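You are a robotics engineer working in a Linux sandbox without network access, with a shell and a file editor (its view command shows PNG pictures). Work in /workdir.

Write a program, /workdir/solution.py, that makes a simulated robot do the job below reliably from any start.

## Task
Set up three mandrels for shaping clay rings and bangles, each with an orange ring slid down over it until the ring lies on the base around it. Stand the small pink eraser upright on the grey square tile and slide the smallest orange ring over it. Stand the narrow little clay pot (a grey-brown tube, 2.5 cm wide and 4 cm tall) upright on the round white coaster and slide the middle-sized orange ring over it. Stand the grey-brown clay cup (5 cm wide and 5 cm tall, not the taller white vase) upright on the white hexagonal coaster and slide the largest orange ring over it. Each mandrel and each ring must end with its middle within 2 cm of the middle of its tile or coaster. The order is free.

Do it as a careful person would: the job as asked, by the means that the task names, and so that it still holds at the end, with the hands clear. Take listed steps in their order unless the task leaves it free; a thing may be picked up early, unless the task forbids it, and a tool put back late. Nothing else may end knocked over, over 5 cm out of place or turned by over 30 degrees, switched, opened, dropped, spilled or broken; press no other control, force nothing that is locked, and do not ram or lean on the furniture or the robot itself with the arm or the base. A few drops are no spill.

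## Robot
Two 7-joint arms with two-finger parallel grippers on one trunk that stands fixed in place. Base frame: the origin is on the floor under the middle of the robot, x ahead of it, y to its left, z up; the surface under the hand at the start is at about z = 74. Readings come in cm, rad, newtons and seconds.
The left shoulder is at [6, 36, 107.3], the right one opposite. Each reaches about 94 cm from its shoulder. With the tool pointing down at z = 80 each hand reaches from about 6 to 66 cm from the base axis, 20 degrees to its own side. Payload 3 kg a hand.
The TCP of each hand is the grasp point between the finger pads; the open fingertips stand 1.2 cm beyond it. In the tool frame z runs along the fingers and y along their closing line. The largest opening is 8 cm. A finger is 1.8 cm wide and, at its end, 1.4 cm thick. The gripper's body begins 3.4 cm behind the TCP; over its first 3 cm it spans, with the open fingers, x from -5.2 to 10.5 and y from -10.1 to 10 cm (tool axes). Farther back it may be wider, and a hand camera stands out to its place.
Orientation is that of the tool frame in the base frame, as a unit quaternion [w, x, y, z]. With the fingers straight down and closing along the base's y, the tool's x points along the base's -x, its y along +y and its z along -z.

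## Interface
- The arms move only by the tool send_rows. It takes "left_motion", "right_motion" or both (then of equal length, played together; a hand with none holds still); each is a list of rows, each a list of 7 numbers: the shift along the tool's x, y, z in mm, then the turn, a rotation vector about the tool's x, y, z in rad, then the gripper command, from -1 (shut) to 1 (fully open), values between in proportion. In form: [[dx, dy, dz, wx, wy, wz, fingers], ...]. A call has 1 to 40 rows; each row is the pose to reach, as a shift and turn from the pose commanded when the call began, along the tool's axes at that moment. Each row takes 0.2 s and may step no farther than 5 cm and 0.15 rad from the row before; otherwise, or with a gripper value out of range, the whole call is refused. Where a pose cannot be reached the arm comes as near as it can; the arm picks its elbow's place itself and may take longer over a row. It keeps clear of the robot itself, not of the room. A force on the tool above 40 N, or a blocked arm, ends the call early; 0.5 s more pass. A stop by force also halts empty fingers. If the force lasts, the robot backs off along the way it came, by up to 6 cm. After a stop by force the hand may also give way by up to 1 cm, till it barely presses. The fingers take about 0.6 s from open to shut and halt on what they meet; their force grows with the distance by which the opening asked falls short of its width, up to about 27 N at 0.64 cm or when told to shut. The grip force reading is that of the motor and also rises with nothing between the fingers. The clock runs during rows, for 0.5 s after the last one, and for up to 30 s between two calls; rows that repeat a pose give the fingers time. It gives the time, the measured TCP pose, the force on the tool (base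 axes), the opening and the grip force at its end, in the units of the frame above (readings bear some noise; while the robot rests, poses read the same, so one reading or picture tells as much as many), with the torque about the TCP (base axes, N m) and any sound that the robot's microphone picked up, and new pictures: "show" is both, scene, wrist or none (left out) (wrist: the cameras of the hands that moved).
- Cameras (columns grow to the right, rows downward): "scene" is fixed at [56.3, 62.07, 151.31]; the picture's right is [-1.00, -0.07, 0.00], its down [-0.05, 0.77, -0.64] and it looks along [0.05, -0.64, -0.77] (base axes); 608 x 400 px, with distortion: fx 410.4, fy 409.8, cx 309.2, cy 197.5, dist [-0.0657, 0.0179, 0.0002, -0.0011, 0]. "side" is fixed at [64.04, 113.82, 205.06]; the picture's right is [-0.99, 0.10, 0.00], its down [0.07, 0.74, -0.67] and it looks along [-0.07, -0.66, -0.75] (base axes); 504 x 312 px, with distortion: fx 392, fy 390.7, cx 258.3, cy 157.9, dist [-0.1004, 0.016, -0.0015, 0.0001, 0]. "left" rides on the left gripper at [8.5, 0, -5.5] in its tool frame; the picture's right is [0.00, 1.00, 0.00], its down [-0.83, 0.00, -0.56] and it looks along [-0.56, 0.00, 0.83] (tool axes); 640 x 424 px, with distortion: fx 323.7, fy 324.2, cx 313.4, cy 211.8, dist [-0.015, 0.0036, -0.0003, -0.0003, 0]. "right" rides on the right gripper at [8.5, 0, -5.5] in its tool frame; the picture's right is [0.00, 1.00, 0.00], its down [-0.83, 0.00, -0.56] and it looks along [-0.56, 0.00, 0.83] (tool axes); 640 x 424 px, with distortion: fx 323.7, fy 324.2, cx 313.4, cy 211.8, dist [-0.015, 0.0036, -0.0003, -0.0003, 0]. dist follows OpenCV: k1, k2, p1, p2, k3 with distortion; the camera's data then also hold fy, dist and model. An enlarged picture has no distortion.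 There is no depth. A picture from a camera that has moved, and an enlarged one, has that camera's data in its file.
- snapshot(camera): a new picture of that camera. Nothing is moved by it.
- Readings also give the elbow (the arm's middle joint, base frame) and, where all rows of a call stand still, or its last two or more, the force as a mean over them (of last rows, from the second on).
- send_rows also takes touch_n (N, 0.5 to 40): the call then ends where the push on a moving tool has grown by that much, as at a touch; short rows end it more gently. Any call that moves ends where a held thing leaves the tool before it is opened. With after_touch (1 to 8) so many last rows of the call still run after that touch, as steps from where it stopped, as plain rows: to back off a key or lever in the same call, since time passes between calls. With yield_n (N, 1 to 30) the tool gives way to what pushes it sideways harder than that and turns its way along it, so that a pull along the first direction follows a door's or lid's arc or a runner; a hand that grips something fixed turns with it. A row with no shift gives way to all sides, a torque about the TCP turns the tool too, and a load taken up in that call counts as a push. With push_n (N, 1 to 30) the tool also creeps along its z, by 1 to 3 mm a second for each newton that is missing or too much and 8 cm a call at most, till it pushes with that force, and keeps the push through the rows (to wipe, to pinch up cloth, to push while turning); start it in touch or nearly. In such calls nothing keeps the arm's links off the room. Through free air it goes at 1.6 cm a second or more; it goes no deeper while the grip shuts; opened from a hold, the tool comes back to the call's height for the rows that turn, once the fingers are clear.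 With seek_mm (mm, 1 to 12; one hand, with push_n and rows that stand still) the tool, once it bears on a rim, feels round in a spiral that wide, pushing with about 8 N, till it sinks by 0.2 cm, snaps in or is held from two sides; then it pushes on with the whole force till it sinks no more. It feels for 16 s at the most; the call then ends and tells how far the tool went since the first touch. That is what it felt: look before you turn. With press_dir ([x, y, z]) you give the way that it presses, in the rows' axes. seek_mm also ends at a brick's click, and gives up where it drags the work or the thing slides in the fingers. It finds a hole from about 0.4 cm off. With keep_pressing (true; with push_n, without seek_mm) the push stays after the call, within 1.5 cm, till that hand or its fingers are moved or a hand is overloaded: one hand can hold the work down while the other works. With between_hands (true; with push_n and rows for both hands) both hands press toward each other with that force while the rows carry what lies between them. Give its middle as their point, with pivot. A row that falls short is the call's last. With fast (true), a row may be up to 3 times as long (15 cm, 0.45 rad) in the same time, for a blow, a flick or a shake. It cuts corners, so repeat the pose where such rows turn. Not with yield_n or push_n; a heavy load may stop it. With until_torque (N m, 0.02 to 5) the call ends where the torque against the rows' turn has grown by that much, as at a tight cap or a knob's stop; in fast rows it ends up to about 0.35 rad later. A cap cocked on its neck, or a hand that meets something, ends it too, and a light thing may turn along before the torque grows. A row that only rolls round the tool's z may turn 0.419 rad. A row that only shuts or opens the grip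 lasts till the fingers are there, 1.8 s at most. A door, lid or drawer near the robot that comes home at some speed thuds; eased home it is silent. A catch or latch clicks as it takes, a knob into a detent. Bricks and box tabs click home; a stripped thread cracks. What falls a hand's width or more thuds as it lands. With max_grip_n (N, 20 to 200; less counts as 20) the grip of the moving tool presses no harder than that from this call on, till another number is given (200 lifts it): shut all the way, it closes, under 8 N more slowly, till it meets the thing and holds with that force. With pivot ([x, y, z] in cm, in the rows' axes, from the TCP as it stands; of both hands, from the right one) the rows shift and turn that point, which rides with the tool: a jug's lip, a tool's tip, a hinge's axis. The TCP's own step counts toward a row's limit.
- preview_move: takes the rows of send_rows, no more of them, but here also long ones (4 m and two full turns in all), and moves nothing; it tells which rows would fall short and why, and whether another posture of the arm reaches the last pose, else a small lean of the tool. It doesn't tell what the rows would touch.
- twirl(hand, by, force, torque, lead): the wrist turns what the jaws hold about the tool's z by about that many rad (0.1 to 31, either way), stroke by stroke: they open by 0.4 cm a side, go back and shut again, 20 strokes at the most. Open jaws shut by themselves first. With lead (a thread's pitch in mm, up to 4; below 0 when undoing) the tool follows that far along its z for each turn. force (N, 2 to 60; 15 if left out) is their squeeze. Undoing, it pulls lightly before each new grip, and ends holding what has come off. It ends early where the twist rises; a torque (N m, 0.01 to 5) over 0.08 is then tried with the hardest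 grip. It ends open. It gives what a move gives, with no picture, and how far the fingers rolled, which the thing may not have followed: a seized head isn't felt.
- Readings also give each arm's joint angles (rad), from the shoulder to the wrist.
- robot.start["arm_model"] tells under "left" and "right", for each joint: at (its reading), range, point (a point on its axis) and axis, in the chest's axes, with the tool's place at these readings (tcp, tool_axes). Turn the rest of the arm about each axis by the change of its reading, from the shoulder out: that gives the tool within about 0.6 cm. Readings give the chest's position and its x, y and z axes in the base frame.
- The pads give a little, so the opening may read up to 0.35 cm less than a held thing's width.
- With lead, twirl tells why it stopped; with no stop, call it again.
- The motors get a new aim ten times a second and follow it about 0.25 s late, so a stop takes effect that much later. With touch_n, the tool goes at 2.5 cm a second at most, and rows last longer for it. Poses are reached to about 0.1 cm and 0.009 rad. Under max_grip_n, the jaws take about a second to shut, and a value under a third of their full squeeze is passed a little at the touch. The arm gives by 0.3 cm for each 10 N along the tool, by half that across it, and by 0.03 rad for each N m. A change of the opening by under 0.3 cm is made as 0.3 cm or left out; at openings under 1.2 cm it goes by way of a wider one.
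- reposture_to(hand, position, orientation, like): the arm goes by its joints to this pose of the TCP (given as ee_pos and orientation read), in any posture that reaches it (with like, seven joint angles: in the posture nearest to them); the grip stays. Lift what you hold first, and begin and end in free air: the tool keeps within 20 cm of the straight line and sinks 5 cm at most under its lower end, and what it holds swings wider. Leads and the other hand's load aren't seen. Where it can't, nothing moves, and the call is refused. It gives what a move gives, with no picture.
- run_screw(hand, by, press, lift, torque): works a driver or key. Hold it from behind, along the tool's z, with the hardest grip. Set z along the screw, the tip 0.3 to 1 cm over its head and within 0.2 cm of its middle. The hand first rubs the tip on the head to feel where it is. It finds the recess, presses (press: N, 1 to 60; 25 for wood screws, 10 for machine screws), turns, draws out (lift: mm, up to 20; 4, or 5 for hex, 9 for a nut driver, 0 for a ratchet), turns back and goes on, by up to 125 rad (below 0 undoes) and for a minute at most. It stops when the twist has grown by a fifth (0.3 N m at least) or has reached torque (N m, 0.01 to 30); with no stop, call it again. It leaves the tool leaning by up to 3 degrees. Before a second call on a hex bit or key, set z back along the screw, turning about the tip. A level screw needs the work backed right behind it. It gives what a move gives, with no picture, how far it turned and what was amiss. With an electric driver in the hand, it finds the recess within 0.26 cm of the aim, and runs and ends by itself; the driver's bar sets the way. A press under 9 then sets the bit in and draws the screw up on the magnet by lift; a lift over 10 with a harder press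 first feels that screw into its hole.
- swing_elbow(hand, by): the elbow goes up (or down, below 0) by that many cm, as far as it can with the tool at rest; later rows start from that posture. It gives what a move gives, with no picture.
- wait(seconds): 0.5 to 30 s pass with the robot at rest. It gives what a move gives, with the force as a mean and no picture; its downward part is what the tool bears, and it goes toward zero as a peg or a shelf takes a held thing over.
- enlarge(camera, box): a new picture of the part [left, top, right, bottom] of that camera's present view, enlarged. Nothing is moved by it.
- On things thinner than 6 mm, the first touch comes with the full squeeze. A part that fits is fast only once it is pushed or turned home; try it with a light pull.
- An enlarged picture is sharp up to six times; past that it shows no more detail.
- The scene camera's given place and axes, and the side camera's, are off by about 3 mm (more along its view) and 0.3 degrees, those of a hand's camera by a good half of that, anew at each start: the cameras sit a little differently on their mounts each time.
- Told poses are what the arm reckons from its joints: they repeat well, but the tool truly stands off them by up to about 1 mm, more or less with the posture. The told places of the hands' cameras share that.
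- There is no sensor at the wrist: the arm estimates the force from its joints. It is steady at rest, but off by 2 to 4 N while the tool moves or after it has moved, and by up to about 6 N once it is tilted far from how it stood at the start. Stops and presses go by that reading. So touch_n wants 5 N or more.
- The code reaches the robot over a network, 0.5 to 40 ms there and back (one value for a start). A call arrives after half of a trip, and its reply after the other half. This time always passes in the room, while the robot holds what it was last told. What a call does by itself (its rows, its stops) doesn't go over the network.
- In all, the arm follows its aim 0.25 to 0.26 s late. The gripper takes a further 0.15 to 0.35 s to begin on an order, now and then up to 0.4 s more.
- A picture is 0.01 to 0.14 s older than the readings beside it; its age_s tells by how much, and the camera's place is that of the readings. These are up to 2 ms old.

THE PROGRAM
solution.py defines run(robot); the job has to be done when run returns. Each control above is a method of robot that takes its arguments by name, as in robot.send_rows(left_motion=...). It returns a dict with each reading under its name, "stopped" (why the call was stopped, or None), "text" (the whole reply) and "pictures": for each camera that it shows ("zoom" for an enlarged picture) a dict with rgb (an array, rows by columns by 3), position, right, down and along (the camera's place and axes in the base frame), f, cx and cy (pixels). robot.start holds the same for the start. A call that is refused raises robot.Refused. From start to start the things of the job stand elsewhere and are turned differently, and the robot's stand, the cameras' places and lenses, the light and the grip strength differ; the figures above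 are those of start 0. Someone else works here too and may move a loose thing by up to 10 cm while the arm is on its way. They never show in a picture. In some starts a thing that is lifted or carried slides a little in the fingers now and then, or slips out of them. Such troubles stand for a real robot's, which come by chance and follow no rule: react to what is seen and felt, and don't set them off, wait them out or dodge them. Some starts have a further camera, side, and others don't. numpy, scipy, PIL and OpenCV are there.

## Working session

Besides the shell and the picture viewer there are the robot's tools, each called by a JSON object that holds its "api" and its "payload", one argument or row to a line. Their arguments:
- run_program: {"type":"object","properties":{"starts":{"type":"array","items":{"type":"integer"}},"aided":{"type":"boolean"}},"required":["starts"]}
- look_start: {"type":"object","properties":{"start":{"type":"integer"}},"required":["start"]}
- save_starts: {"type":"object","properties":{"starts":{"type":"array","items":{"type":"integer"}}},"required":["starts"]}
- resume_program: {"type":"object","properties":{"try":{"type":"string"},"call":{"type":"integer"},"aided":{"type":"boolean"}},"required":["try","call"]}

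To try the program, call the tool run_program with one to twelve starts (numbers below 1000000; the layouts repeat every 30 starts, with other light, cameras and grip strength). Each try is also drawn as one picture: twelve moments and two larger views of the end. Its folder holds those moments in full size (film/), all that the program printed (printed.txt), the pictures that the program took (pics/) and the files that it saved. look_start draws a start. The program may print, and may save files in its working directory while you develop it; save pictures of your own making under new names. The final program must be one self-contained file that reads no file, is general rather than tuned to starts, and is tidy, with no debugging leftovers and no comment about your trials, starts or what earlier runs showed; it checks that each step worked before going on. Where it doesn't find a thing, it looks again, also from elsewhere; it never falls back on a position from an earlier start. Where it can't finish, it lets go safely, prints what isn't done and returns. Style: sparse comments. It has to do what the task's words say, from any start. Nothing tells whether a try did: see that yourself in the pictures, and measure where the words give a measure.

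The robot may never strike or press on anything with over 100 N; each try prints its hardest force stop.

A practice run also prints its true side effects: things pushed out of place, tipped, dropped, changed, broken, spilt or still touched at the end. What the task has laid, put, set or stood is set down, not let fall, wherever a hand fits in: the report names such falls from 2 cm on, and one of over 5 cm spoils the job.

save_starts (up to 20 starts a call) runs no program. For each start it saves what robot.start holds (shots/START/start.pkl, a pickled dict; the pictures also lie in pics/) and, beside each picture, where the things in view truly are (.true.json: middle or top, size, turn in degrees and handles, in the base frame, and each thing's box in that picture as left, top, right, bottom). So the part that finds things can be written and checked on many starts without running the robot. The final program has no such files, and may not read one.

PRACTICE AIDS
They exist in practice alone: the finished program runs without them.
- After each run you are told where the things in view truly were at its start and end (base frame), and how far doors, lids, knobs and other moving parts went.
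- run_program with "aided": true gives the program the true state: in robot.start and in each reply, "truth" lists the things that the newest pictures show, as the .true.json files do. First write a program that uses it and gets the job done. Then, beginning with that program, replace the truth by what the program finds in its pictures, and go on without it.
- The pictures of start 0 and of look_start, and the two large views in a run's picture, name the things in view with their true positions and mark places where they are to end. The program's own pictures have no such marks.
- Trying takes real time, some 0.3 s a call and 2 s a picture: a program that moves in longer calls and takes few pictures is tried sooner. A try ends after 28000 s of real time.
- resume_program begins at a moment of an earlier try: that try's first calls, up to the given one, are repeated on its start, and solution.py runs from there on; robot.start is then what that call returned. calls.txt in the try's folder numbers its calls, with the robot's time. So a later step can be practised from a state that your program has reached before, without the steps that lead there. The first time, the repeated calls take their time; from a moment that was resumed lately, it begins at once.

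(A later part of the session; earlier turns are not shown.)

{"api": "run_program", "payload": {
  "starts": [1012,1013,1014,1015,1016,1017,1018,1019,1020,1021,1022,1023]
}}

```text
start 1012: the program ran to its end; ended at 331 s after 199 calls; force stops 0; side effects: none; picture: runs/041_start1012/film.png
truly, at the start (base frame, cm): pink eraser middle [54.8, -15.0, 75.2], turned -180.0 degrees; damp clay tile middle [64.6, -18.0, 74.3], turned 54.0 degrees; small shaping ring middle [68.1, 11.6, 75.0], turned 144.0 degrees; tall clay pot middle [46.9, 7.4, 76.1], turned 108.0 degrees; round clay coaster middle [58.0, 0.5, 74.3], turned -90.0 degrees; medium shaping ring middle [71.9, 19.3, 75.0], turned -167.0 degrees; damp clay cup middle [36.0, -11.0, 76.6], turned -90.0 degrees; hexagonal clay coaster middle [71.6, -4.3, 74.3], turned 88.0 degrees; large shaping ring middle [69.0, 27.0, 75.0], turned -90.0 degrees; near side flap middle [58.9, -22.6, 87.1], turned to 78.0 degrees (shut -90.0, open 78.0); back end flap middle [74.2, -31.1, 88.3], turned to 48.0 degrees (shut -90.0, open 48.0); front end flap middle [46.8, -34.1, 89.2], turned to 22.0 degrees (shut -90.0, open 22.0); far side flap middle [60.8, -40.7, 89.4], turned to 26.0 degrees (shut -90.0, open 26.0); packing paper middle [68.7, -34.2, 81.2], its own corners [[68.0, -28.4, 74.4], [66.1, -37.9, 74.4], [66.1, -38.0, 85.9], [68.5, -28.2, 86.8]], 11% lying open; clay chiminea middle [41.5, 18.5, 79.2], turned -106.0 degrees; cardboard box middle [59.9, -32.7, 80.2], turned -84.0 degrees
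truly, at the end (base frame, cm): pink eraser middle [64.7, -16.7, 75.9], turned 180.0 degrees; damp clay tile middle [64.6, -18.1, 74.3], turned 54.0 degrees; small shaping ring middle [64.8, -17.1, 75.7], turned 144.0 degrees; tall clay pot middle [58.0, 0.6, 76.7], turned 88.0 degrees; round clay coaster middle [58.0, 0.5, 74.3], turned -90.0 degrees; medium shaping ring middle [57.9, 0.7, 75.7], turned -176.0 degrees; damp clay cup middle [71.4, -4.4, 77.2], turned -20.0 degrees; hexagonal clay coaster middle [71.6, -4.3, 74.3], turned 88.0 degrees; large shaping ring middle [71.4, -4.4, 75.7], turned -90.0 degrees; far side flap middle [60.8, -40.7, 89.4], turned to 26.0 degrees (shut -90.0, open 26.0); clay roller middle [40.5, 63.0, 76.5], turned -90.0 degrees; front end flap middle [46.8, -34.1, 89.2], turned to 22.0 degrees (shut -90.0, open 22.0); care card middle [51.5, 54.0, 74.0], its own corners [[44.9, 50.6, 74.0], [57.6, 49.8, 74.0], [58.1, 57.3, 74.0], [45.4, 58.2, 74.0]], 100% lying open; canvas board middle [34.5, 63.0, 74.6], turned -90.0 degrees; ink pad middle [63.4, 55.5, 74.7], turned -90.0 degrees; pink sponge middle [50.0, 43.5, 75.6]
truly, parts that move: near side flap turns from -90 (shut) to 78 (open) degrees: 78 at the start, 78 to 78 on the way, 78 at the end; back end flap turns from -90 (shut) to 48 (open) degrees: 48 at the start, 48 to 48 on the way, 48 at the end; front end flap turns from -90 (shut) to 22 (open) degrees: 22 at the start, 22 to 22 on the way, 22 at the end; far side flap turns from -90 (shut) to 26 (open) degrees: 26 at the start, 26 to 26 on the way, 26 at the end

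start 1013: the program ran to its end; ended at 314 s after 220 calls; force stops 0; side effects: none; picture: runs/041_start1013/film.png
truly, at the start (base frame, cm): pink eraser middle [50.0, -16.1, 75.2], turned -48.0 degrees; damp clay tile middle [63.9, -13.9, 74.3], turned 49.0 degrees; small shaping ring middle [65.6, 6.5, 75.0], turned -151.0 degrees; tall clay pot middle [43.0, 10.4, 76.1], turned 61.0 degrees; round clay coaster middle [53.0, 0.5, 74.3], turned -90.0 degrees; medium shaping ring middle [56.3, 34.9, 75.0], turned -96.0 degrees; damp clay cup middle [31.0, -11.0, 76.6], turned -90.0 degrees; hexagonal clay coaster middle [63.3, -2.2, 74.3], turned 152.0 degrees; large shaping ring middle [67.3, 17.6, 75.0], turned 1.0 degrees; near side flap middle [53.9, -22.6, 87.1], turned to 78.0 degrees (shut -90.0, open 78.0); front end flap middle [41.8, -34.1, 89.2], turned to 22.0 degrees (shut -90.0, open 22.0); clay crumb middle [51.6, -9.7, 74.3], turned -50.0 degrees; clay crumb middle [51.7, -8.8, 74.2], turned -90.0 degrees; cardboard box middle [54.9, -32.7, 80.2], turned -84.0 degrees; back end flap middle [69.2, -31.1, 88.3], turned to 48.0 degrees (shut -90.0, open 48.0); yellow slip cup middle [38.5, -22.1, 75.6], turned -90.0 degrees
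truly, at the end (base frame, cm): pink eraser middle [63.9, -13.7, 75.9], turned -18.0 degrees; damp clay tile middle [63.9, -13.9, 74.3], turned 49.0 degrees; small shaping ring middle [63.9, -13.8, 75.7], turned 119.0 degrees; tall clay pot middle [53.1, 0.4, 76.7], turned 3.0 degrees; round clay coaster middle [53.0, 0.5, 74.3], turned -90.0 degrees; medium shaping ring middle [53.1, 0.5, 75.7], turned -96.0 degrees; damp clay cup middle [63.2, -2.1, 77.2], turned -40.0 degrees; hexagonal clay coaster middle [63.3, -2.2, 74.3], turned 153.0 degrees; large shaping ring middle [63.3, -2.1, 75.7], turned -39.0 degrees; art brush middle [64.0, 65.6, 86.6], turned -72.0 degrees; art brush middle [65.0, 66.3, 86.6], turned -40.0 degrees; art brush middle [64.8, 69.0, 86.4], turned 5.0 degrees; art brush middle [65.5, 67.9, 86.6], turned 8.0 degrees; far side flap middle [55.8, -40.7, 89.4], turned to 26.0 degrees (shut -90.0, open 26.0); brush jar middle [63.3, 67.6, 81.5], turned -90.0 degrees; wooden modelling spatula middle [46.5, 63.3, 74.2], turned 0.0 degrees
truly, parts that move: near side flap turns from -90 (shut) to 78 (open) degrees: 78 at the start, 78 to 78 on the way, 78 at the end; front end flap turns from -90 (shut) to 22 (open) degrees: 22 at the start, 22 to 22 on the way, 22 at the end; back end flap turns from -90 (shut) to 48 (open) degrees: 48 at the start, 48 to 48 on the way, 48 at the end; far side flap turns from -90 (shut) to 26 (open) degrees: 26 at the start, 26 to 26 on the way, 26 at the end
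Trying again: stopped in row 4 (left hand): the held thing left the tool; the commanded pose is now the measured one.

start 1014: the program ran to its end; ended at 292 s after 190 calls; force stops 0; side effects: none; picture: runs/041_start1014/film.png
truly, at the start (base frame, cm): pink eraser middle [21.6, -17.8, 75.2], turned -86.0 degrees; damp clay tile middle [51.2, -9.8, 74.3], turned 11.0 degrees; small shaping ring middle [57.8, 14.5, 75.0], turned -87.0 degrees; tall clay pot middle [32.2, 14.0, 76.1], turned -90.0 degrees; round clay coaster middle [48.0, 5.5, 74.3], turned -90.0 degrees; medium shaping ring middle [50.3, 39.1, 75.0], turned -177.0 degrees; damp clay cup middle [26.0, -6.0, 76.6], turned -90.0 degrees; hexagonal clay coaster middle [58.0, 5.0, 74.3], turned -90.0 degrees; large shaping ring middle [59.0, 32.0, 75.0], turned -90.0 degrees; near side flap middle [48.9, -17.6, 87.1], turned to 78.0 degrees (shut -90.0, open 78.0); back end flap middle [64.2, -26.1, 88.3], turned to 48.0 degrees (shut -90.0, open 48.0); packing paper middle [58.7, -29.2, 81.2], its own corners [[58.0, -23.4, 74.4], [56.1, -32.9, 74.4], [56.1, -33.0, 85.9], [58.5, -23.2, 86.8]], 11% lying open; far side flap middle [50.8, -35.7, 89.4], turned to 26.0 degrees (shut -90.0, open 26.0); front end flap middle [36.8, -29.1, 89.2], turned to 22.0 degrees (shut -90.0, open 22.0); cardboard box middle [49.9, -27.7, 80.2], turned -84.0 degrees; ball stylus middle [47.1, 29.2, 74.5], turned -61.0 degrees
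truly, at the end (base frame, cm): pink eraser middle [21.6, -17.8, 75.2], turned -86.0 degrees; damp clay tile middle [51.2, -9.8, 74.3], turned 11.0 degrees; small shaping ring middle [57.8, 14.5, 75.0], turned -87.0 degrees; tall clay pot middle [48.0, 5.6, 76.7], turned -170.0 degrees; round clay coaster middle [48.0, 5.5, 74.3], turned -90.0 degrees; medium shaping ring middle [48.1, 6.0, 75.7], turned -99.0 degrees; damp clay cup middle [57.9, 5.1, 77.2], turned -70.0 degrees; hexagonal clay coaster middle [58.0, 5.0, 74.3], turned -90.0 degrees; large shaping ring middle [57.8, 5.0, 75.7], turned -146.0 degrees; far side flap middle [50.8, -35.7, 89.4], turned to 26.0 degrees (shut -90.0, open 26.0); ink pad middle [53.4, 60.5, 74.7], turned -90.0 degrees; rubber stamp middle [50.5, 49.5, 77.7], turned -80.0 degrees; ink pad lid middle [60.7, 60.5, 74.5], turned to 180.0 degrees (shut 0.0, open 180.0); pink sponge middle [40.0, 48.5, 75.6]; front end flap middle [36.8, -29.1, 89.2], turned to 22.0 degrees (shut -90.0, open 22.0); maroon paint brush middle [58.3, 44.7, 74.5], turned 95.0 degrees
truly, parts that move: near side flap turns from -90 (shut) to 78 (open) degrees: 78 at the start, 78 to 78 on the way, 78 at the end; back end flap turns from -90 (shut) to 48 (open) degrees: 48 at the start, 48 to 48 on the way, 48 at the end; far side flap turns from -90 (shut) to 26 (open) degrees: 26 at the start, 26 to 26 on the way, 26 at the end; front end flap turns from -90 (shut) to 22 (open) degrees: 22 at the start, 22 to 22 on the way, 22 at the end; ink pad lid turns from 0 (shut) to 180 (open) degrees: 180 at the start, 180 to 180 on the way, 180 at the end
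Not done: the pink eraser on the square tile with the smallest ring round it.

start 1015: the program ran to its end; ended at 336 s after 228 calls; force stops 0; side effects: none; picture: runs/041_start1015/film.png
truly, at the start (base frame, cm): pink eraser middle [72.7, -10.7, 75.2], turned -17.0 degrees; damp clay tile middle [63.9, -13.3, 74.3], turned -42.0 degrees; small shaping ring middle [68.9, -4.5, 75.0], turned -24.0 degrees; tall clay pot middle [45.3, 14.6, 76.1], turned 7.0 degrees; round clay coaster middle [58.0, 5.5, 74.3], turned -90.0 degrees; medium shaping ring middle [71.8, 21.6, 75.0], turned 14.0 degrees; damp clay cup middle [35.5, -25.4, 76.5], turned -55.0 degrees; hexagonal clay coaster middle [67.1, 4.8, 74.3], turned -3.0 degrees; large shaping ring middle [69.0, 32.0, 75.0], turned -90.0 degrees; front end flap middle [46.8, -29.1, 89.2], turned to 22.0 degrees (shut -90.0, open 22.0); near side flap middle [58.9, -17.6, 87.1], turned to 78.0 degrees (shut -90.0, open 78.0); far side flap middle [60.8, -35.7, 89.4], turned to 26.0 degrees (shut -90.0, open 26.0); ball stylus middle [57.1, 29.2, 74.5], turned -61.0 degrees; clay chiminea middle [41.5, 23.5, 79.2], turned -106.0 degrees; sandpaper middle [57.8, 21.9, 74.5], its own corners [[52.7, 27.5, 74.8], [54.0, 12.2, 74.0], [65.7, 17.8, 74.2], [60.3, 31.6, 75.5]], 100% lying open; steel modelling tool middle [50.6, 18.1, 74.3], turned 91.0 degrees
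truly, at the end (base frame, cm): pink eraser middle [63.9, -11.9, 75.9], turned -103.0 degrees; damp clay tile middle [63.9, -13.3, 74.3], turned -42.0 degrees; small shaping ring middle [63.9, -12.3, 75.7], turned -33.0 degrees; tall clay pot middle [58.0, 5.5, 76.7], turned 77.0 degrees; round clay coaster middle [58.0, 5.5, 74.3], turned -90.0 degrees; medium shaping ring middle [58.0, 5.4, 75.7], turned -25.0 degrees; damp clay cup middle [67.2, 4.9, 77.2], turned -116.0 degrees; hexagonal clay coaster middle [67.1, 4.8, 74.3], turned -3.0 degrees; large shaping ring middle [67.2, 4.8, 75.7], turned -141.0 degrees; care card middle [51.5, 59.0, 74.0], its own corners [[44.9, 55.7, 74.0], [57.6, 54.8, 74.0], [58.1, 62.3, 74.0], [45.4, 63.2, 74.0]], 100% lying open; far side flap middle [60.8, -35.7, 89.4], turned to 26.0 degrees (shut -90.0, open 26.0); pink sponge middle [50.0, 48.5, 75.6]; rubber stamp middle [60.5, 49.5, 77.7], turned -80.0 degrees; ink pad middle [63.4, 60.5, 74.7], turned -90.0 degrees; front end flap middle [46.8, -29.1, 89.2], turned to 22.0 degrees (shut -90.0, open 22.0); ink pad lid middle [70.7, 60.5, 74.5], turned to 180.0 degrees (shut 0.0, open 180.0)
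truly, parts that move: front end flap turns from -90 (shut) to 22 (open) degrees: 22 at the start, 22 to 22 on the way, 22 at the end; near side flap turns from -90 (shut) to 78 (open) degrees: 78 at the start, 78 to 78 on the way, 78 at the end; far side flap turns from -90 (shut) to 26 (open) degrees: 26 at the start, 26 to 26 on the way, 26 at the end; back end flap turns from -90 (shut) to 48 (open) degrees: 48 at the start, 48 to 48 on the way, 48 at the end; ink pad lid turns from 0 (shut) to 180 (open) degrees: 180 at the start, 180 to 180 on the way, 180 at the end

start 1016: the program ran to its end; ended at 257 s after 182 calls; force stops 0; side effects: none; picture: runs/041_start1016/film.png
truly, at the start (base frame, cm): pink eraser middle [39.5, -7.9, 75.2], turned -90.0 degrees; damp clay tile middle [52.5, 1.0, 74.3], turned -90.0 degrees; small shaping ring middle [61.0, 20.0, 75.0], turned -90.0 degrees; tall clay pot middle [32.2, 19.0, 76.1], turned -90.0 degrees; round clay coaster middle [48.0, 10.5, 74.3], turned -90.0 degrees; medium shaping ring middle [61.0, 28.0, 75.0], turned -90.0 degrees; damp clay cup middle [26.0, -1.0, 76.6], turned -90.0 degrees; hexagonal clay coaster middle [58.0, 10.0, 74.3], turned -90.0 degrees; large shaping ring middle [59.0, 37.0, 75.0], turned -90.0 degrees; near side flap middle [48.9, -12.6, 87.1], turned to 78.0 degrees (shut -90.0, open 78.0); front end flap middle [36.8, -24.1, 89.2], turned to 22.0 degrees (shut -90.0, open 22.0); back end flap middle [64.2, -21.0, 88.3], turned to 48.0 degrees (shut -90.0, open 48.0); clay crumb middle [46.6, 0.3, 74.3], turned -50.0 degrees; clay crumb middle [46.7, 1.2, 74.2], turned -90.0 degrees; cardboard box middle [49.9, -22.7, 80.2], turned -84.0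 degrees; far side flap middle [50.8, -30.7, 89.4], turned to 26.0 degrees (shut -90.0, open 26.0)
truly, at the end (base frame, cm): pink eraser middle [52.5, 1.2, 75.9], turned -81.0 degrees; damp clay tile middle [52.5, 1.0, 74.3], turned -90.0 degrees; small shaping ring middle [52.7, 1.0, 75.7], turned -131.0 degrees; tall clay pot middle [48.0, 10.5, 76.7], turned -100.0 degrees; round clay coaster middle [48.0, 10.5, 74.3], turned -90.0 degrees; medium shaping ring middle [48.0, 10.5, 75.7], turned -111.0 degrees; damp clay cup middle [58.1, 10.0, 77.2], turned -60.0 degrees; hexagonal clay coaster middle [58.0, 10.0, 74.3], turned -90.0 degrees; large shaping ring middle [58.0, 10.0, 75.7], turned -110.0 degrees; art brush middle [59.0, 75.7, 86.6], turned -72.0 degrees; art brush middle [60.0, 76.3, 86.6], turned -40.0 degrees; art brush middle [60.5, 78.0, 86.6], turned 8.0 degrees; art brush middle [59.8, 79.0, 86.4], turned 5.0 degrees; rubber stamp middle [50.5, 54.5, 77.7], turned -80.0 degrees; ink pad middle [53.4, 65.5, 74.7], turned -90.0 degrees; brush jar middle [58.3, 77.6, 81.5], turned -90.0 degrees
truly, parts that move: near side flap turns from -90 (shut) to 78 (open) degrees: 78 at the start, 78 to 78 on the way, 78 at the end; front end flap turns from -90 (shut) to 22 (open) degrees: 22 at the start, 22 to 22 on the way, 22 at the end; back end flap turns from -90 (shut) to 48 (open) degrees: 48 at the start, 48 to 48 on the way, 48 at the end; far side flap turns from -90 (shut) to 26 (open) degrees: 26 at the start, 26 to 26 on the way, 26 at the end

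start 1017: the program ran to its end; ended at 260 s after 176 calls; force stops 0; side effects: none; picture: runs/041_start1017/film.png
truly, at the start (base frame, cm): pink eraser middle [29.7, -26.3, 75.2], turned 9.0 degrees; damp clay tile middle [63.1, -0.8, 74.3], turned -81.0 degrees; small shaping ring middle [65.4, 22.1, 75.0], turned 160.0 degrees; tall clay pot middle [41.1, 17.2, 76.1], turned 7.0 degrees; round clay coaster middle [54.4, 8.7, 74.3], turned 86.0 degrees; medium shaping ring middle [66.0, 28.0, 75.0], turned -90.0 degrees; damp clay cup middle [31.0, -1.0, 76.6], turned -90.0 degrees; hexagonal clay coaster middle [65.1, 11.9, 74.3], turned 168.0 degrees; large shaping ring middle [65.9, 36.0, 75.0], turned -23.0 degrees; near side flap middle [53.9, -12.6, 87.1], turned to 78.0 degrees (shut -90.0, open 78.0); front end flap middle [41.8, -24.1, 89.2], turned to 22.0 degrees (shut -90.0, open 22.0); clay chiminea middle [36.5, 28.5, 79.2], turned -106.0 degrees; steel modelling tool middle [45.6, 23.1, 74.3], turned 91.0 degrees; sandpaper middle [52.8, 26.9, 74.5], its own corners [[47.7, 32.5, 74.8], [49.0, 17.2, 74.0], [60.7, 22.7, 74.2], [55.3, 36.6, 75.5]], 100% lying open; ball stylus middle [52.1, 34.2, 74.5], turned -61.0 degrees; round sponge middle [32.1, -9.7, 76.6]
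truly, at the end (base frame, cm): pink eraser middle [29.7, -26.3, 75.2], turned 9.0 degrees; damp clay tile middle [63.1, -0.8, 74.3], turned -81.0 degrees; small shaping ring middle [65.4, 22.1, 75.0], turned 160.0 degrees; tall clay pot middle [54.5, 8.8, 76.7], turned -3.0 degrees; round clay coaster middle [54.4, 8.7, 74.3], turned 86.0 degrees; medium shaping ring middle [54.4, 8.7, 75.7], turned -160.0 degrees; damp clay cup middle [65.2, 11.8, 77.2], turned -60.0 degrees; hexagonal clay coaster middle [65.1, 11.9, 74.3], turned 168.0 degrees; large shaping ring middle [65.1, 11.7, 75.7], turned -13.0 degrees; art brush middle [64.0, 75.6, 86.6], turned -72.0 degrees; art brush middle [65.0, 76.3, 86.6], turned -40.0 degrees; art brush middle [65.5, 77.9, 86.6], turned 8.0 degrees; art brush middle [64.8, 79.0, 86.4], turned 5.0 degrees; rubber stamp middle [55.5, 54.5, 77.7], turned -80.0 degrees; pink sponge middle [45.0, 53.5, 75.6]; care card middle [46.5, 64.0, 74.0], its own corners [[39.9, 60.6, 74.0], [52.6, 59.8, 74.0], [53.1, 67.3, 74.0], [40.4, 68.2, 74.0]], 100% lying open
truly, parts that move: near side flap turns from -90 (shut) to 78 (open) degrees: 78 at the start, 78 to 78 on the way, 78 at the end; front end flap turns from -90 (shut) to 22 (open) degrees: 22 at the start, 22 to 22 on the way, 22 at the end; far side flap turns from -90 (shut) to 26 (open) degrees: 26 at the start, 26 to 26 on the way, 26 at the end; back end flap turns from -90 (shut) to 48 (open) degrees: 48 at the start, 48 to 48 on the way, 48 at the end
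Not done: the pink eraser on the square tile with the smallest ring round it.

start 1018: the program ran to its end; ended at 256 s after 178 calls; force stops 0; side effects: none; picture: runs/041_start1018/film.png
truly, at the start (base frame, cm): pink eraser middle [61.4, -4.8, 75.2], turned 156.0 degrees; damp clay tile middle [70.4, -1.6, 74.3], turned -139.0 degrees; small shaping ring middle [72.0, 19.4, 75.0], turned 98.0 degrees; tall clay pot middle [45.7, 18.8, 76.1], turned 11.0 degrees; round clay coaster middle [58.0, 10.5, 74.3], turned -90.0 degrees; medium shaping ring middle [71.1, 26.2, 75.0], turned -17.0 degrees; damp clay cup middle [36.0, -1.0, 76.6], turned -90.0 degrees; hexagonal clay coaster middle [68.0, 10.0, 74.3], turned -90.0 degrees; large shaping ring middle [69.0, 37.0, 75.0], turned -90.0 degrees; near side flap middle [58.9, -12.6, 87.1], turned to 78.0 degrees (shut -90.0, open 78.0); far side flap middle [60.8, -30.7, 89.4], turned to 26.0 degrees (shut -90.0, open 26.0); back end flap middle [74.2, -21.0, 88.3], turned to 48.0 degrees (shut -90.0, open 48.0); front end flap middle [46.8, -24.1, 89.2], turned to 22.0 degrees (shut -90.0, open 22.0); packing paper middle [68.7, -24.2, 81.2], its own corners [[68.0, -18.4, 74.4], [66.1, -27.9, 74.4], [66.1, -28.0, 85.9], [68.5, -18.2, 86.8]], 11% lying open; cardboard box middle [59.9, -22.7, 80.2], turned -84.0 degrees; clay pack middle [61.1, -22.5, 77.4], turned -83.0 degrees
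truly, at the end (base frame, cm): pink eraser middle [70.2, -1.4, 75.9], turned -173.0 degrees; damp clay tile middle [70.4, -1.6, 74.3], turned -139.0 degrees; small shaping ring middle [70.4, -1.6, 75.7], turned 78.0 degrees; tall clay pot middle [57.8, 10.6, 76.7], turned -9.0 degrees; round clay coaster middle [58.0, 10.5, 74.3], turned -90.0 degrees; medium shaping ring middle [57.8, 10.7, 75.7], turned -57.0 degrees; damp clay cup middle [68.1, 10.0, 77.2], turned -60.0 degrees; hexagonal clay coaster middle [68.0, 10.0, 74.3], turned -90.0 degrees; large shaping ring middle [68.2, 10.0, 75.7], turned -140.0 degrees; art brush middle [69.0, 75.7, 86.6], turned -72.0 degrees; art brush middle [70.0, 76.3, 86.6], turned -40.0 degrees; pink sponge middle [50.0, 53.5, 75.6]; art brush middle [70.5, 78.0, 86.6], turned 8.0 degrees; clay roller middle [40.5, 73.0, 76.5], turned -90.0 degrees; care card middle [51.5, 64.0, 74.0], its own corners [[44.9, 60.7, 74.0], [57.6, 59.8, 74.0], [58.1, 67.3, 74.0], [45.4, 68.2, 74.0]], 100% lying open; art brush middle [69.8, 79.0, 86.4], turned 5.0 degrees
truly, parts that move: near side flap turns from -90 (shut) to 78 (open) degrees: 78 at the start, 78 to 78 on the way, 78 at the end; far side flap turns from -90 (shut) to 26 (open) degrees: 26 at the start, 26 to 26 on the way, 26 at the end; back end flap turns from -90 (shut) to 48 (open) degrees: 48 at the start, 48 to 48 on the way, 48 at the end; front end flap turns from -90 (shut) to 22 (open) degrees: 22 at the start, 22 to 22 on the way, 22 at the end

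start 1019: the program ran to its end; ended at 294 s after 195 calls; force stops 0; side effects: damp cup tipped; damp cup was dropped, not set down; picture: runs/041_start1019/film.png
truly, at the start (base frame, cm): pink eraser middle [64.4, -16.5, 75.2], turned 11.0 degrees; damp clay tile middle [57.2, -17.7, 74.3], turned -55.0 degrees; small shaping ring middle [66.0, 10.0, 75.0], turned -90.0 degrees; tall clay pot middle [37.2, 9.0, 76.1], turned -90.0 degrees; round clay coaster middle [53.0, 0.5, 74.3], turned -90.0 degrees; medium shaping ring middle [67.8, 19.5, 75.0], turned 95.0 degrees; damp clay cup middle [29.9, -27.8, 76.5], turned 42.0 degrees; hexagonal clay coaster middle [63.0, 0.0, 74.3], turned -90.0 degrees; large shaping ring middle [64.0, 27.0, 75.0], turned -90.0 degrees; near side flap middle [53.9, -22.6, 87.1], turned to 78.0 degrees (shut -90.0, open 78.0); back end flap middle [69.2, -31.1, 88.3], turned to 48.0 degrees (shut -90.0, open 48.0); packing paper middle [63.7, -34.2, 81.2], its own corners [[63.0, -28.4, 74.4], [61.1, -37.9, 74.4], [61.1, -38.0, 85.9], [63.5, -28.2, 86.8]], 11% lying open; far side flap middle [55.8, -40.7, 89.4], turned to 26.0 degrees (shut -90.0, open 26.0); ball stylus middle [52.1, 24.2, 74.5], turned -61.0 degrees; rubber stamp middle [55.5, 44.5, 77.7], turned -80.0 degrees; cardboard box middle [54.9, -32.7, 80.2], turned -84.0 degrees
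truly, at the end (base frame, cm): pink eraser middle [57.6, -10.2, 75.9], turned -39.0 degrees; damp clay tile middle [57.5, -10.4, 74.3], turned -56.0 degrees; small shaping ring middle [57.7, -10.4, 75.7], turned -130.0 degrees; tall clay pot middle [53.0, 0.5, 76.7], turned -99.0 degrees; round clay coaster middle [53.0, 0.5, 74.3], turned -90.0 degrees; medium shaping ring middle [53.0, 0.4, 75.7], turned 75.0 degrees; damp clay cup middle [39.6, -29.8, 76.4], turned -153.0 degrees; hexagonal clay coaster middle [63.0, 0.0, 74.3], turned -90.0 degrees; large shaping ring middle [64.0, 27.0, 75.0], turned -90.0 degrees; far side flap middle [55.8, -40.7, 89.4], turned to 26.0 degrees (shut -90.0, open 26.0); brush jar middle [63.3, 67.6, 81.5], turned -90.0 degrees; wooden modelling spatula middle [46.5, 63.3, 74.2], turned 0.0 degrees; front end flap middle [41.8, -34.1, 89.2], turned to 22.0 degrees (shut -90.0, open 22.0); care card middle [46.5, 54.0, 74.0], its own corners [[39.9, 50.6, 74.0], [52.6, 49.8, 74.0], [53.1, 57.3, 74.0], [40.4, 58.2, 74.0]], 100% lying open; ink pad middle [58.4, 55.5, 74.7], turned -90.0 degrees; rubber stamp middle [55.5, 44.5, 77.7], turned -80.0 degrees
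truly, parts that move: near side flap turns from -90 (shut) to 78 (open) degrees: 78 at the start, 78 to 78 on the way, 78 at the end; back end flap turns from -90 (shut) to 48 (open) degrees: 48 at the start, 48 to 48 on the way, 48 at the end; far side flap turns from -90 (shut) to 26 (open) degrees: 26 at the start, 26 to 26 on the way, 26 at the end; front end flap turns from -90 (shut) to 22 (open) degrees: 22 at the start, 22 to 22 on the way, 22 at the end
Trying again: the square tile is not where it was.
Trying again: stopped in row 7 (left hand): the held thing left the tool; the commanded pose is now the measured one.
Not done: the clay cup on the hexagonal coaster with the largest ring round it.

start 1020: the program ran to its end; ended at 254 s after 179 calls; force stops 0; side effects: none; picture: runs/041_start1020/film.png
truly, at the start (base frame, cm): pink eraser middle [46.2, -6.1, 75.2], turned 74.0 degrees; damp clay tile middle [68.6, -2.8, 74.3], turned -110.0 degrees; small shaping ring middle [71.0, 15.0, 75.0], turned -90.0 degrees; tall clay pot middle [47.8, 15.5, 76.1], turned 77.0 degrees; round clay coaster middle [58.0, 5.5, 74.3], turned -90.0 degrees; medium shaping ring middle [71.4, 21.8, 75.0], turned -52.0 degrees; damp clay cup middle [55.1, -11.2, 76.5], turned -104.0 degrees; hexagonal clay coaster middle [69.2, 7.9, 74.3], turned -1.0 degrees; large shaping ring middle [69.0, 32.0, 75.0], turned -90.0 degrees; near side flap middle [58.9, -17.6, 87.1], turned to 78.0 degrees (shut -90.0, open 78.0); ball stylus middle [57.1, 29.2, 74.5], turned -61.0 degrees; clay chiminea middle [41.5, 23.5, 79.2], turned -106.0 degrees; sandpaper middle [57.8, 21.9, 74.5], its own corners [[52.7, 27.5, 74.8], [54.0, 12.2, 74.0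], [65.7, 17.7, 74.2], [60.3, 31.6, 75.5]], 100% lying open; back end flap middle [74.2, -26.1, 88.3], turned to 48.0 degrees (shut -90.0, open 48.0); steel modelling tool middle [50.6, 18.1, 74.3], turned 91.0 degrees; emery cloth middle [44.1, 40.0, 74.3], its own corners [[39.1, 42.6, 75.5], [34.7, 35.4, 74.4], [55.8, 38.7, 74.5], [52.4, 43.4, 74.0]], 100% lying open
truly, at the end (base frame, cm): pink eraser middle [68.6, -2.7, 75.9], turned 103.0 degrees; damp clay tile middle [68.6, -2.8, 74.3], turned -110.0 degrees; small shaping ring middle [68.7, -2.9, 75.7], turned -120.0 degrees; tall clay pot middle [58.1, 5.5, 76.7], turned 47.0 degrees; round clay coaster middle [58.0, 5.5, 74.3], turned -90.0 degrees; medium shaping ring middle [58.1, 5.5, 75.7], turned -102.0 degrees; damp clay cup middle [69.3, 8.4, 77.2], turned -44.0 degrees; hexagonal clay coaster middle [69.4, 8.3, 74.3], turned -1.0 degrees; large shaping ring middle [69.4, 8.3, 75.7], turned -110.0 degrees; care card middle [51.5, 59.0, 74.0], its own corners [[44.9, 55.6, 74.0], [57.6, 54.8, 74.0], [58.1, 62.3, 74.0], [45.4, 63.2, 74.0]], 100% lying open; far side flap middle [60.8, -35.7, 89.4], turned to 26.0 degrees (shut -90.0, open 26.0); pink sponge middle [50.0, 48.5, 75.6]; rubber stamp middle [60.5, 49.5, 77.7], turned -80.0 degrees; ink pad middle [63.4, 60.5, 74.7], turned -90.0 degrees; front end flap middle [46.8, -29.1, 89.2], turned to 22.0 degrees (shut -90.0, open 22.0); ink pad lid middle [70.7, 60.5, 74.5], turned to 180.0 degrees (shut 0.0, open 180.0)
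truly, parts that move: near side flap turns from -90 (shut) to 78 (open) degrees: 78 at the start, 78 to 78 on the way, 78 at the end; back end flap turns from -90 (shut) to 48 (open) degrees: 48 at the start, 48 to 48 on the way, 48 at the end; front end flap turns from -90 (shut) to 22 (open) degrees: 22 at the start, 22 to 22 on the way, 22 at the end; far side flap turns from -90 (shut) to 26 (open) degrees: 26 at the start, 26 to 26 on the way, 26 at the end; ink pad lid turns from 0 (shut) to 180 (open) degrees: 180 at the start, 180 to 180 on the way, 180 at the end

start 1021: the program ran to its end; ended at 258 s after 182 calls; force stops 0; side effects: none; picture: runs/041_start1021/film.png
truly, at the start (base frame, cm): pink eraser middle [44.5, -17.9, 75.2], turned -90.0 degrees; damp clay tile middle [57.5, -9.0, 74.3], turned -90.0 degrees; small shaping ring middle [66.0, 10.0, 75.0], turned -90.0 degrees; tall clay pot middle [37.2, 9.0, 76.1], turned -90.0 degrees; round clay coaster middle [53.0, 0.5, 74.3], turned -90.0 degrees; medium shaping ring middle [66.0, 18.0, 75.0], turned -90.0 degrees; damp clay cup middle [31.0, -11.0, 76.6], turned -90.0 degrees; hexagonal clay coaster middle [63.0, 0.0, 74.3], turned -90.0 degrees; large shaping ring middle [64.0, 27.0, 75.0], turned -90.0 degrees; near side flap middle [53.9, -22.6, 87.1], turned to 78.0 degrees (shut -90.0, open 78.0); front end flap middle [41.8, -34.1, 89.2], turned to 22.0 degrees (shut -90.0, open 22.0); far side flap middle [55.8, -40.7, 89.4], turned to 26.0 degrees (shut -90.0, open 26.0); ball stylus middle [52.1, 24.2, 74.5], turned -61.0 degrees; back end flap middle [69.2, -31.0, 88.3], turned to 48.0 degrees (shut -90.0, open 48.0); clay chiminea middle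 [36.5, 18.5, 79.2], turned -106.0 degrees; sandpaper middle [52.8, 16.9, 74.5], its own corners [[47.7, 22.5, 74.8], [49.0, 7.2, 74.0], [60.7, 12.8, 74.2], [55.3, 26.6, 75.5]], 100% lying open
truly, at the end (base frame, cm): pink eraser middle [57.4, -8.9, 75.9], turned -40.0 degrees; damp clay tile middle [57.5, -9.0, 74.3], turned -90.0 degrees; small shaping ring middle [57.4, -9.0, 75.7], turned -130.0 degrees; tall clay pot middle [53.0, 0.4, 76.7], turned -90.0 degrees; round clay coaster middle [53.0, 0.5, 74.3], turned -90.0 degrees; medium shaping ring middle [52.9, 0.4, 75.7], turned -131.0 degrees; damp clay cup middle [63.1, 0.1, 77.2], turned -40.0 degrees; hexagonal clay coaster middle [63.0, 0.0, 74.3], turned -90.0 degrees; large shaping ring middle [63.1, 0.0, 75.7], turned -120.0 degrees; art brush middle [64.0, 65.7, 86.6], turned -72.0 degrees; art brush middle [65.0, 66.3, 86.6], turned -40.0 degrees; art brush middle [64.8, 69.0, 86.4], turned 5.0 degrees; far side flap middle [55.8, -40.7, 89.4], turned to 26.0 degrees (shut -90.0, open 26.0); brush jar middle [63.3, 67.6, 81.5], turned -90.0 degrees; wooden modelling spatula middle [46.5, 63.3, 74.2], turned 0.0 degrees; clay roller middle [35.5, 63.0, 76.5], turned -90.0 degrees
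truly, parts that move: near side flap turns from -90 (shut) to 78 (open) degrees: 78 at the start, 78 to 78 on the way, 78 at the end; front end flap turns from -90 (shut) to 22 (open) degrees: 22 at the start, 22 to 22 on the way, 22 at the end; far side flap turns from -90 (shut) to 26 (open) degrees: 26 at the start, 26 to 26 on the way, 26 at the end; back end flap turns from -90 (shut) to 48 (open) degrees: 48 at the start, 48 to 48 on the way, 48 at the end

start 1022: the program ran to its end; ended at 293 s after 199 calls; force stops 0; side effects: none; picture: runs/041_start1022/film.png
truly, at the start (base frame, cm): pink eraser middle [44.5, -17.9, 75.2], turned -90.0 degrees; damp clay tile middle [57.5, -9.0, 74.3], turned -90.0 degrees; small shaping ring middle [66.0, 10.0, 75.0], turned -90.0 degrees; tall clay pot middle [37.2, 9.0, 76.1], turned -90.0 degrees; round clay coaster middle [53.0, 0.5, 74.3], turned -90.0 degrees; medium shaping ring middle [66.0, 18.0, 75.0], turned -90.0 degrees; damp clay cup middle [31.0, -11.0, 76.6], turned -90.0 degrees; hexagonal clay coaster middle [63.0, 0.0, 74.3], turned -90.0 degrees; large shaping ring middle [64.0, 27.0, 75.0], turned -90.0 degrees; near side flap middle [53.9, -22.6, 87.1], turned to 78.0 degrees (shut -90.0, open 78.0); back end flap middle [69.2, -31.1, 88.3], turned to 48.0 degrees (shut -90.0, open 48.0); packing paper middle [63.7, -34.2, 81.2], its own corners [[63.0, -28.4, 74.4], [61.1, -37.9, 74.4], [61.1, -38.0, 85.9], [63.5, -28.2, 86.8]], 11% lying open; far side flap middle [55.8, -40.7, 89.4], turned to 26.0 degrees (shut -90.0, open 26.0); cardboard box middle [54.9, -32.7, 80.2], turned -84.0 degrees; clay pack middle [56.1, -32.5, 77.4], turned -83.0 degrees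; front end flap middle [41.8, -34.1, 89.2], turned to 22.0 degrees (shut -90.0, open 22.0)
truly, at the end (base frame, cm): pink eraser middle [57.5, -9.0, 75.9], turned -40.0 degrees; damp clay tile middle [57.5, -9.0, 74.3], turned -90.0 degrees; small shaping ring middle [57.7, -9.2, 75.7], turned -131.0 degrees; tall clay pot middle [53.1, 0.5, 76.7], turned 170.0 degrees; round clay coaster middle [53.0, 0.5, 74.3], turned -90.0 degrees; medium shaping ring middle [53.1, 0.4, 75.7], turned -100.0 degrees; damp clay cup middle [62.9, 0.1, 77.2], turned -70.0 degrees; hexagonal clay coaster middle [63.0, 0.0, 74.3], turned -90.0 degrees; large shaping ring middle [63.0, 0.1, 75.7], turned -111.0 degrees; art brush middle [64.0, 65.6, 86.6], turned -72.0 degrees; art brush middle [65.0, 66.3, 86.6], turned -40.0 degrees; art brush middle [64.8, 69.0, 86.4], turned 5.0 degrees; far side flap middle [55.8, -40.7, 89.4], turned to 26.0 degrees (shut -90.0, open 26.0); brush jar middle [63.3, 67.6, 81.5], turned -90.0 degrees; wooden modelling spatula middle [46.5, 63.3, 74.2], turned 0.0 degrees; clay roller middle [35.5, 63.0, 76.5], turned -90.0 degrees
truly, parts that move: near side flap turns from -90 (shut) to 78 (open) degrees: 78 at the start, 78 to 78 on the way, 78 at the end; back end flap turns from -90 (shut) to 48 (open) degrees: 48 at the start, 48 to 48 on the way, 48 at the end; far side flap turns from -90 (shut) to 26 (open) degrees: 26 at the start, 26 to 26 on the way, 26 at the end; front end flap turns from -90 (shut) to 22 (open) degrees: 22 at the start, 22 to 22 on the way, 22 at the end

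start 1023: the program ran to its end; ended at 293 s after 200 calls; force stops 0; side effects: none; picture: runs/041_start1023/film.png
truly, at the start (base frame, cm): pink eraser middle [44.5, -17.9, 75.2], turned -90.0 degrees; damp clay tile middle [57.5, -9.0, 74.3], turned -90.0 degrees; small shaping ring middle [66.0, 10.0, 75.0], turned -90.0 degrees; tall clay pot middle [37.2, 9.0, 76.1], turned -90.0 degrees; round clay coaster middle [53.0, 0.5, 74.3], turned -90.0 degrees; medium shaping ring middle [66.0, 18.0, 75.0], turned -90.0 degrees; damp clay cup middle [31.0, -11.0, 76.6], turned -90.0 degrees; hexagonal clay coaster middle [63.0, 0.0, 74.3], turned -90.0 degrees; large shaping ring middle [64.0, 27.0, 75.0], turned -90.0 degrees; back end flap middle [69.2, -31.1, 88.3], turned to 48.0 degrees (shut -90.0, open 48.0); near side flap middle [53.9, -22.6, 87.1], turned to 78.0 degrees (shut -90.0, open 78.0); packing paper middle [63.7, -34.2, 81.2], its own corners [[63.0, -28.4, 74.4], [61.1, -37.9, 74.4], [61.1, -38.0, 85.9], [63.5, -28.2, 86.8]], 11% lying open; far side flap middle [55.8, -40.7, 89.4], turned to 26.0 degrees (shut -90.0, open 26.0); cardboard box middle [54.9, -32.7, 80.2], turned -84.0 degrees; clay pack middle [56.1, -32.5, 77.4], turned -83.0 degrees; ball stylus middle [52.1, 24.2, 74.5], turned -61.0 degrees
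truly, at the end (base frame, cm): pink eraser middle [57.4, -8.8, 75.9], turned -60.0 degrees; damp clay tile middle [57.5, -9.0, 74.3], turned -90.0 degrees; small shaping ring middle [57.4, -8.9, 75.7], turned -131.0 degrees; tall clay pot middle [53.0, 0.6, 76.7], turned 180.0 degrees; round clay coaster middle [53.0, 0.5, 74.3], turned -90.0 degrees; medium shaping ring middle [53.0, 0.5, 75.7], turned -130.0 degrees; damp clay cup middle [62.9, 0.0, 77.2], turned -40.0 degrees; hexagonal clay coaster middle [63.0, 0.0, 74.3], turned -90.0 degrees; large shaping ring middle [62.8, 0.0, 75.7], turned -120.0 degrees; art brush middle [64.0, 65.6, 86.6], turned -72.0 degrees; art brush middle [65.0, 66.3, 86.6], turned -40.0 degrees; art brush middle [64.8, 69.0, 86.4], turned 5.0 degrees; far side flap middle [55.8, -40.7, 89.4], turned to 26.0 degrees (shut -90.0, open 26.0); brush jar middle [63.3, 67.6, 81.5], turned -90.0 degrees; water bowl middle [47.5, 73.5, 76.8], turned -90.0 degrees; front end flap middle [41.8, -34.1, 89.2], turned to 22.0 degrees (shut -90.0, open 22.0)
truly, parts that move: back end flap turns from -90 (shut) to 48 (open) degrees: 48 at the start, 48 to 48 on the way, 48 at the end; near side flap turns from -90 (shut) to 78 (open) degrees: 78 at the start, 78 to 78 on the way, 78 at the end; far side flap turns from -90 (shut) to 26 (open) degrees: 26 at the start, 26 to 26 on the way, 26 at the end; front end flap turns from -90 (shut) to 22 (open) degrees: 22 at the start, 22 to 22 on the way, 22 at the end
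```

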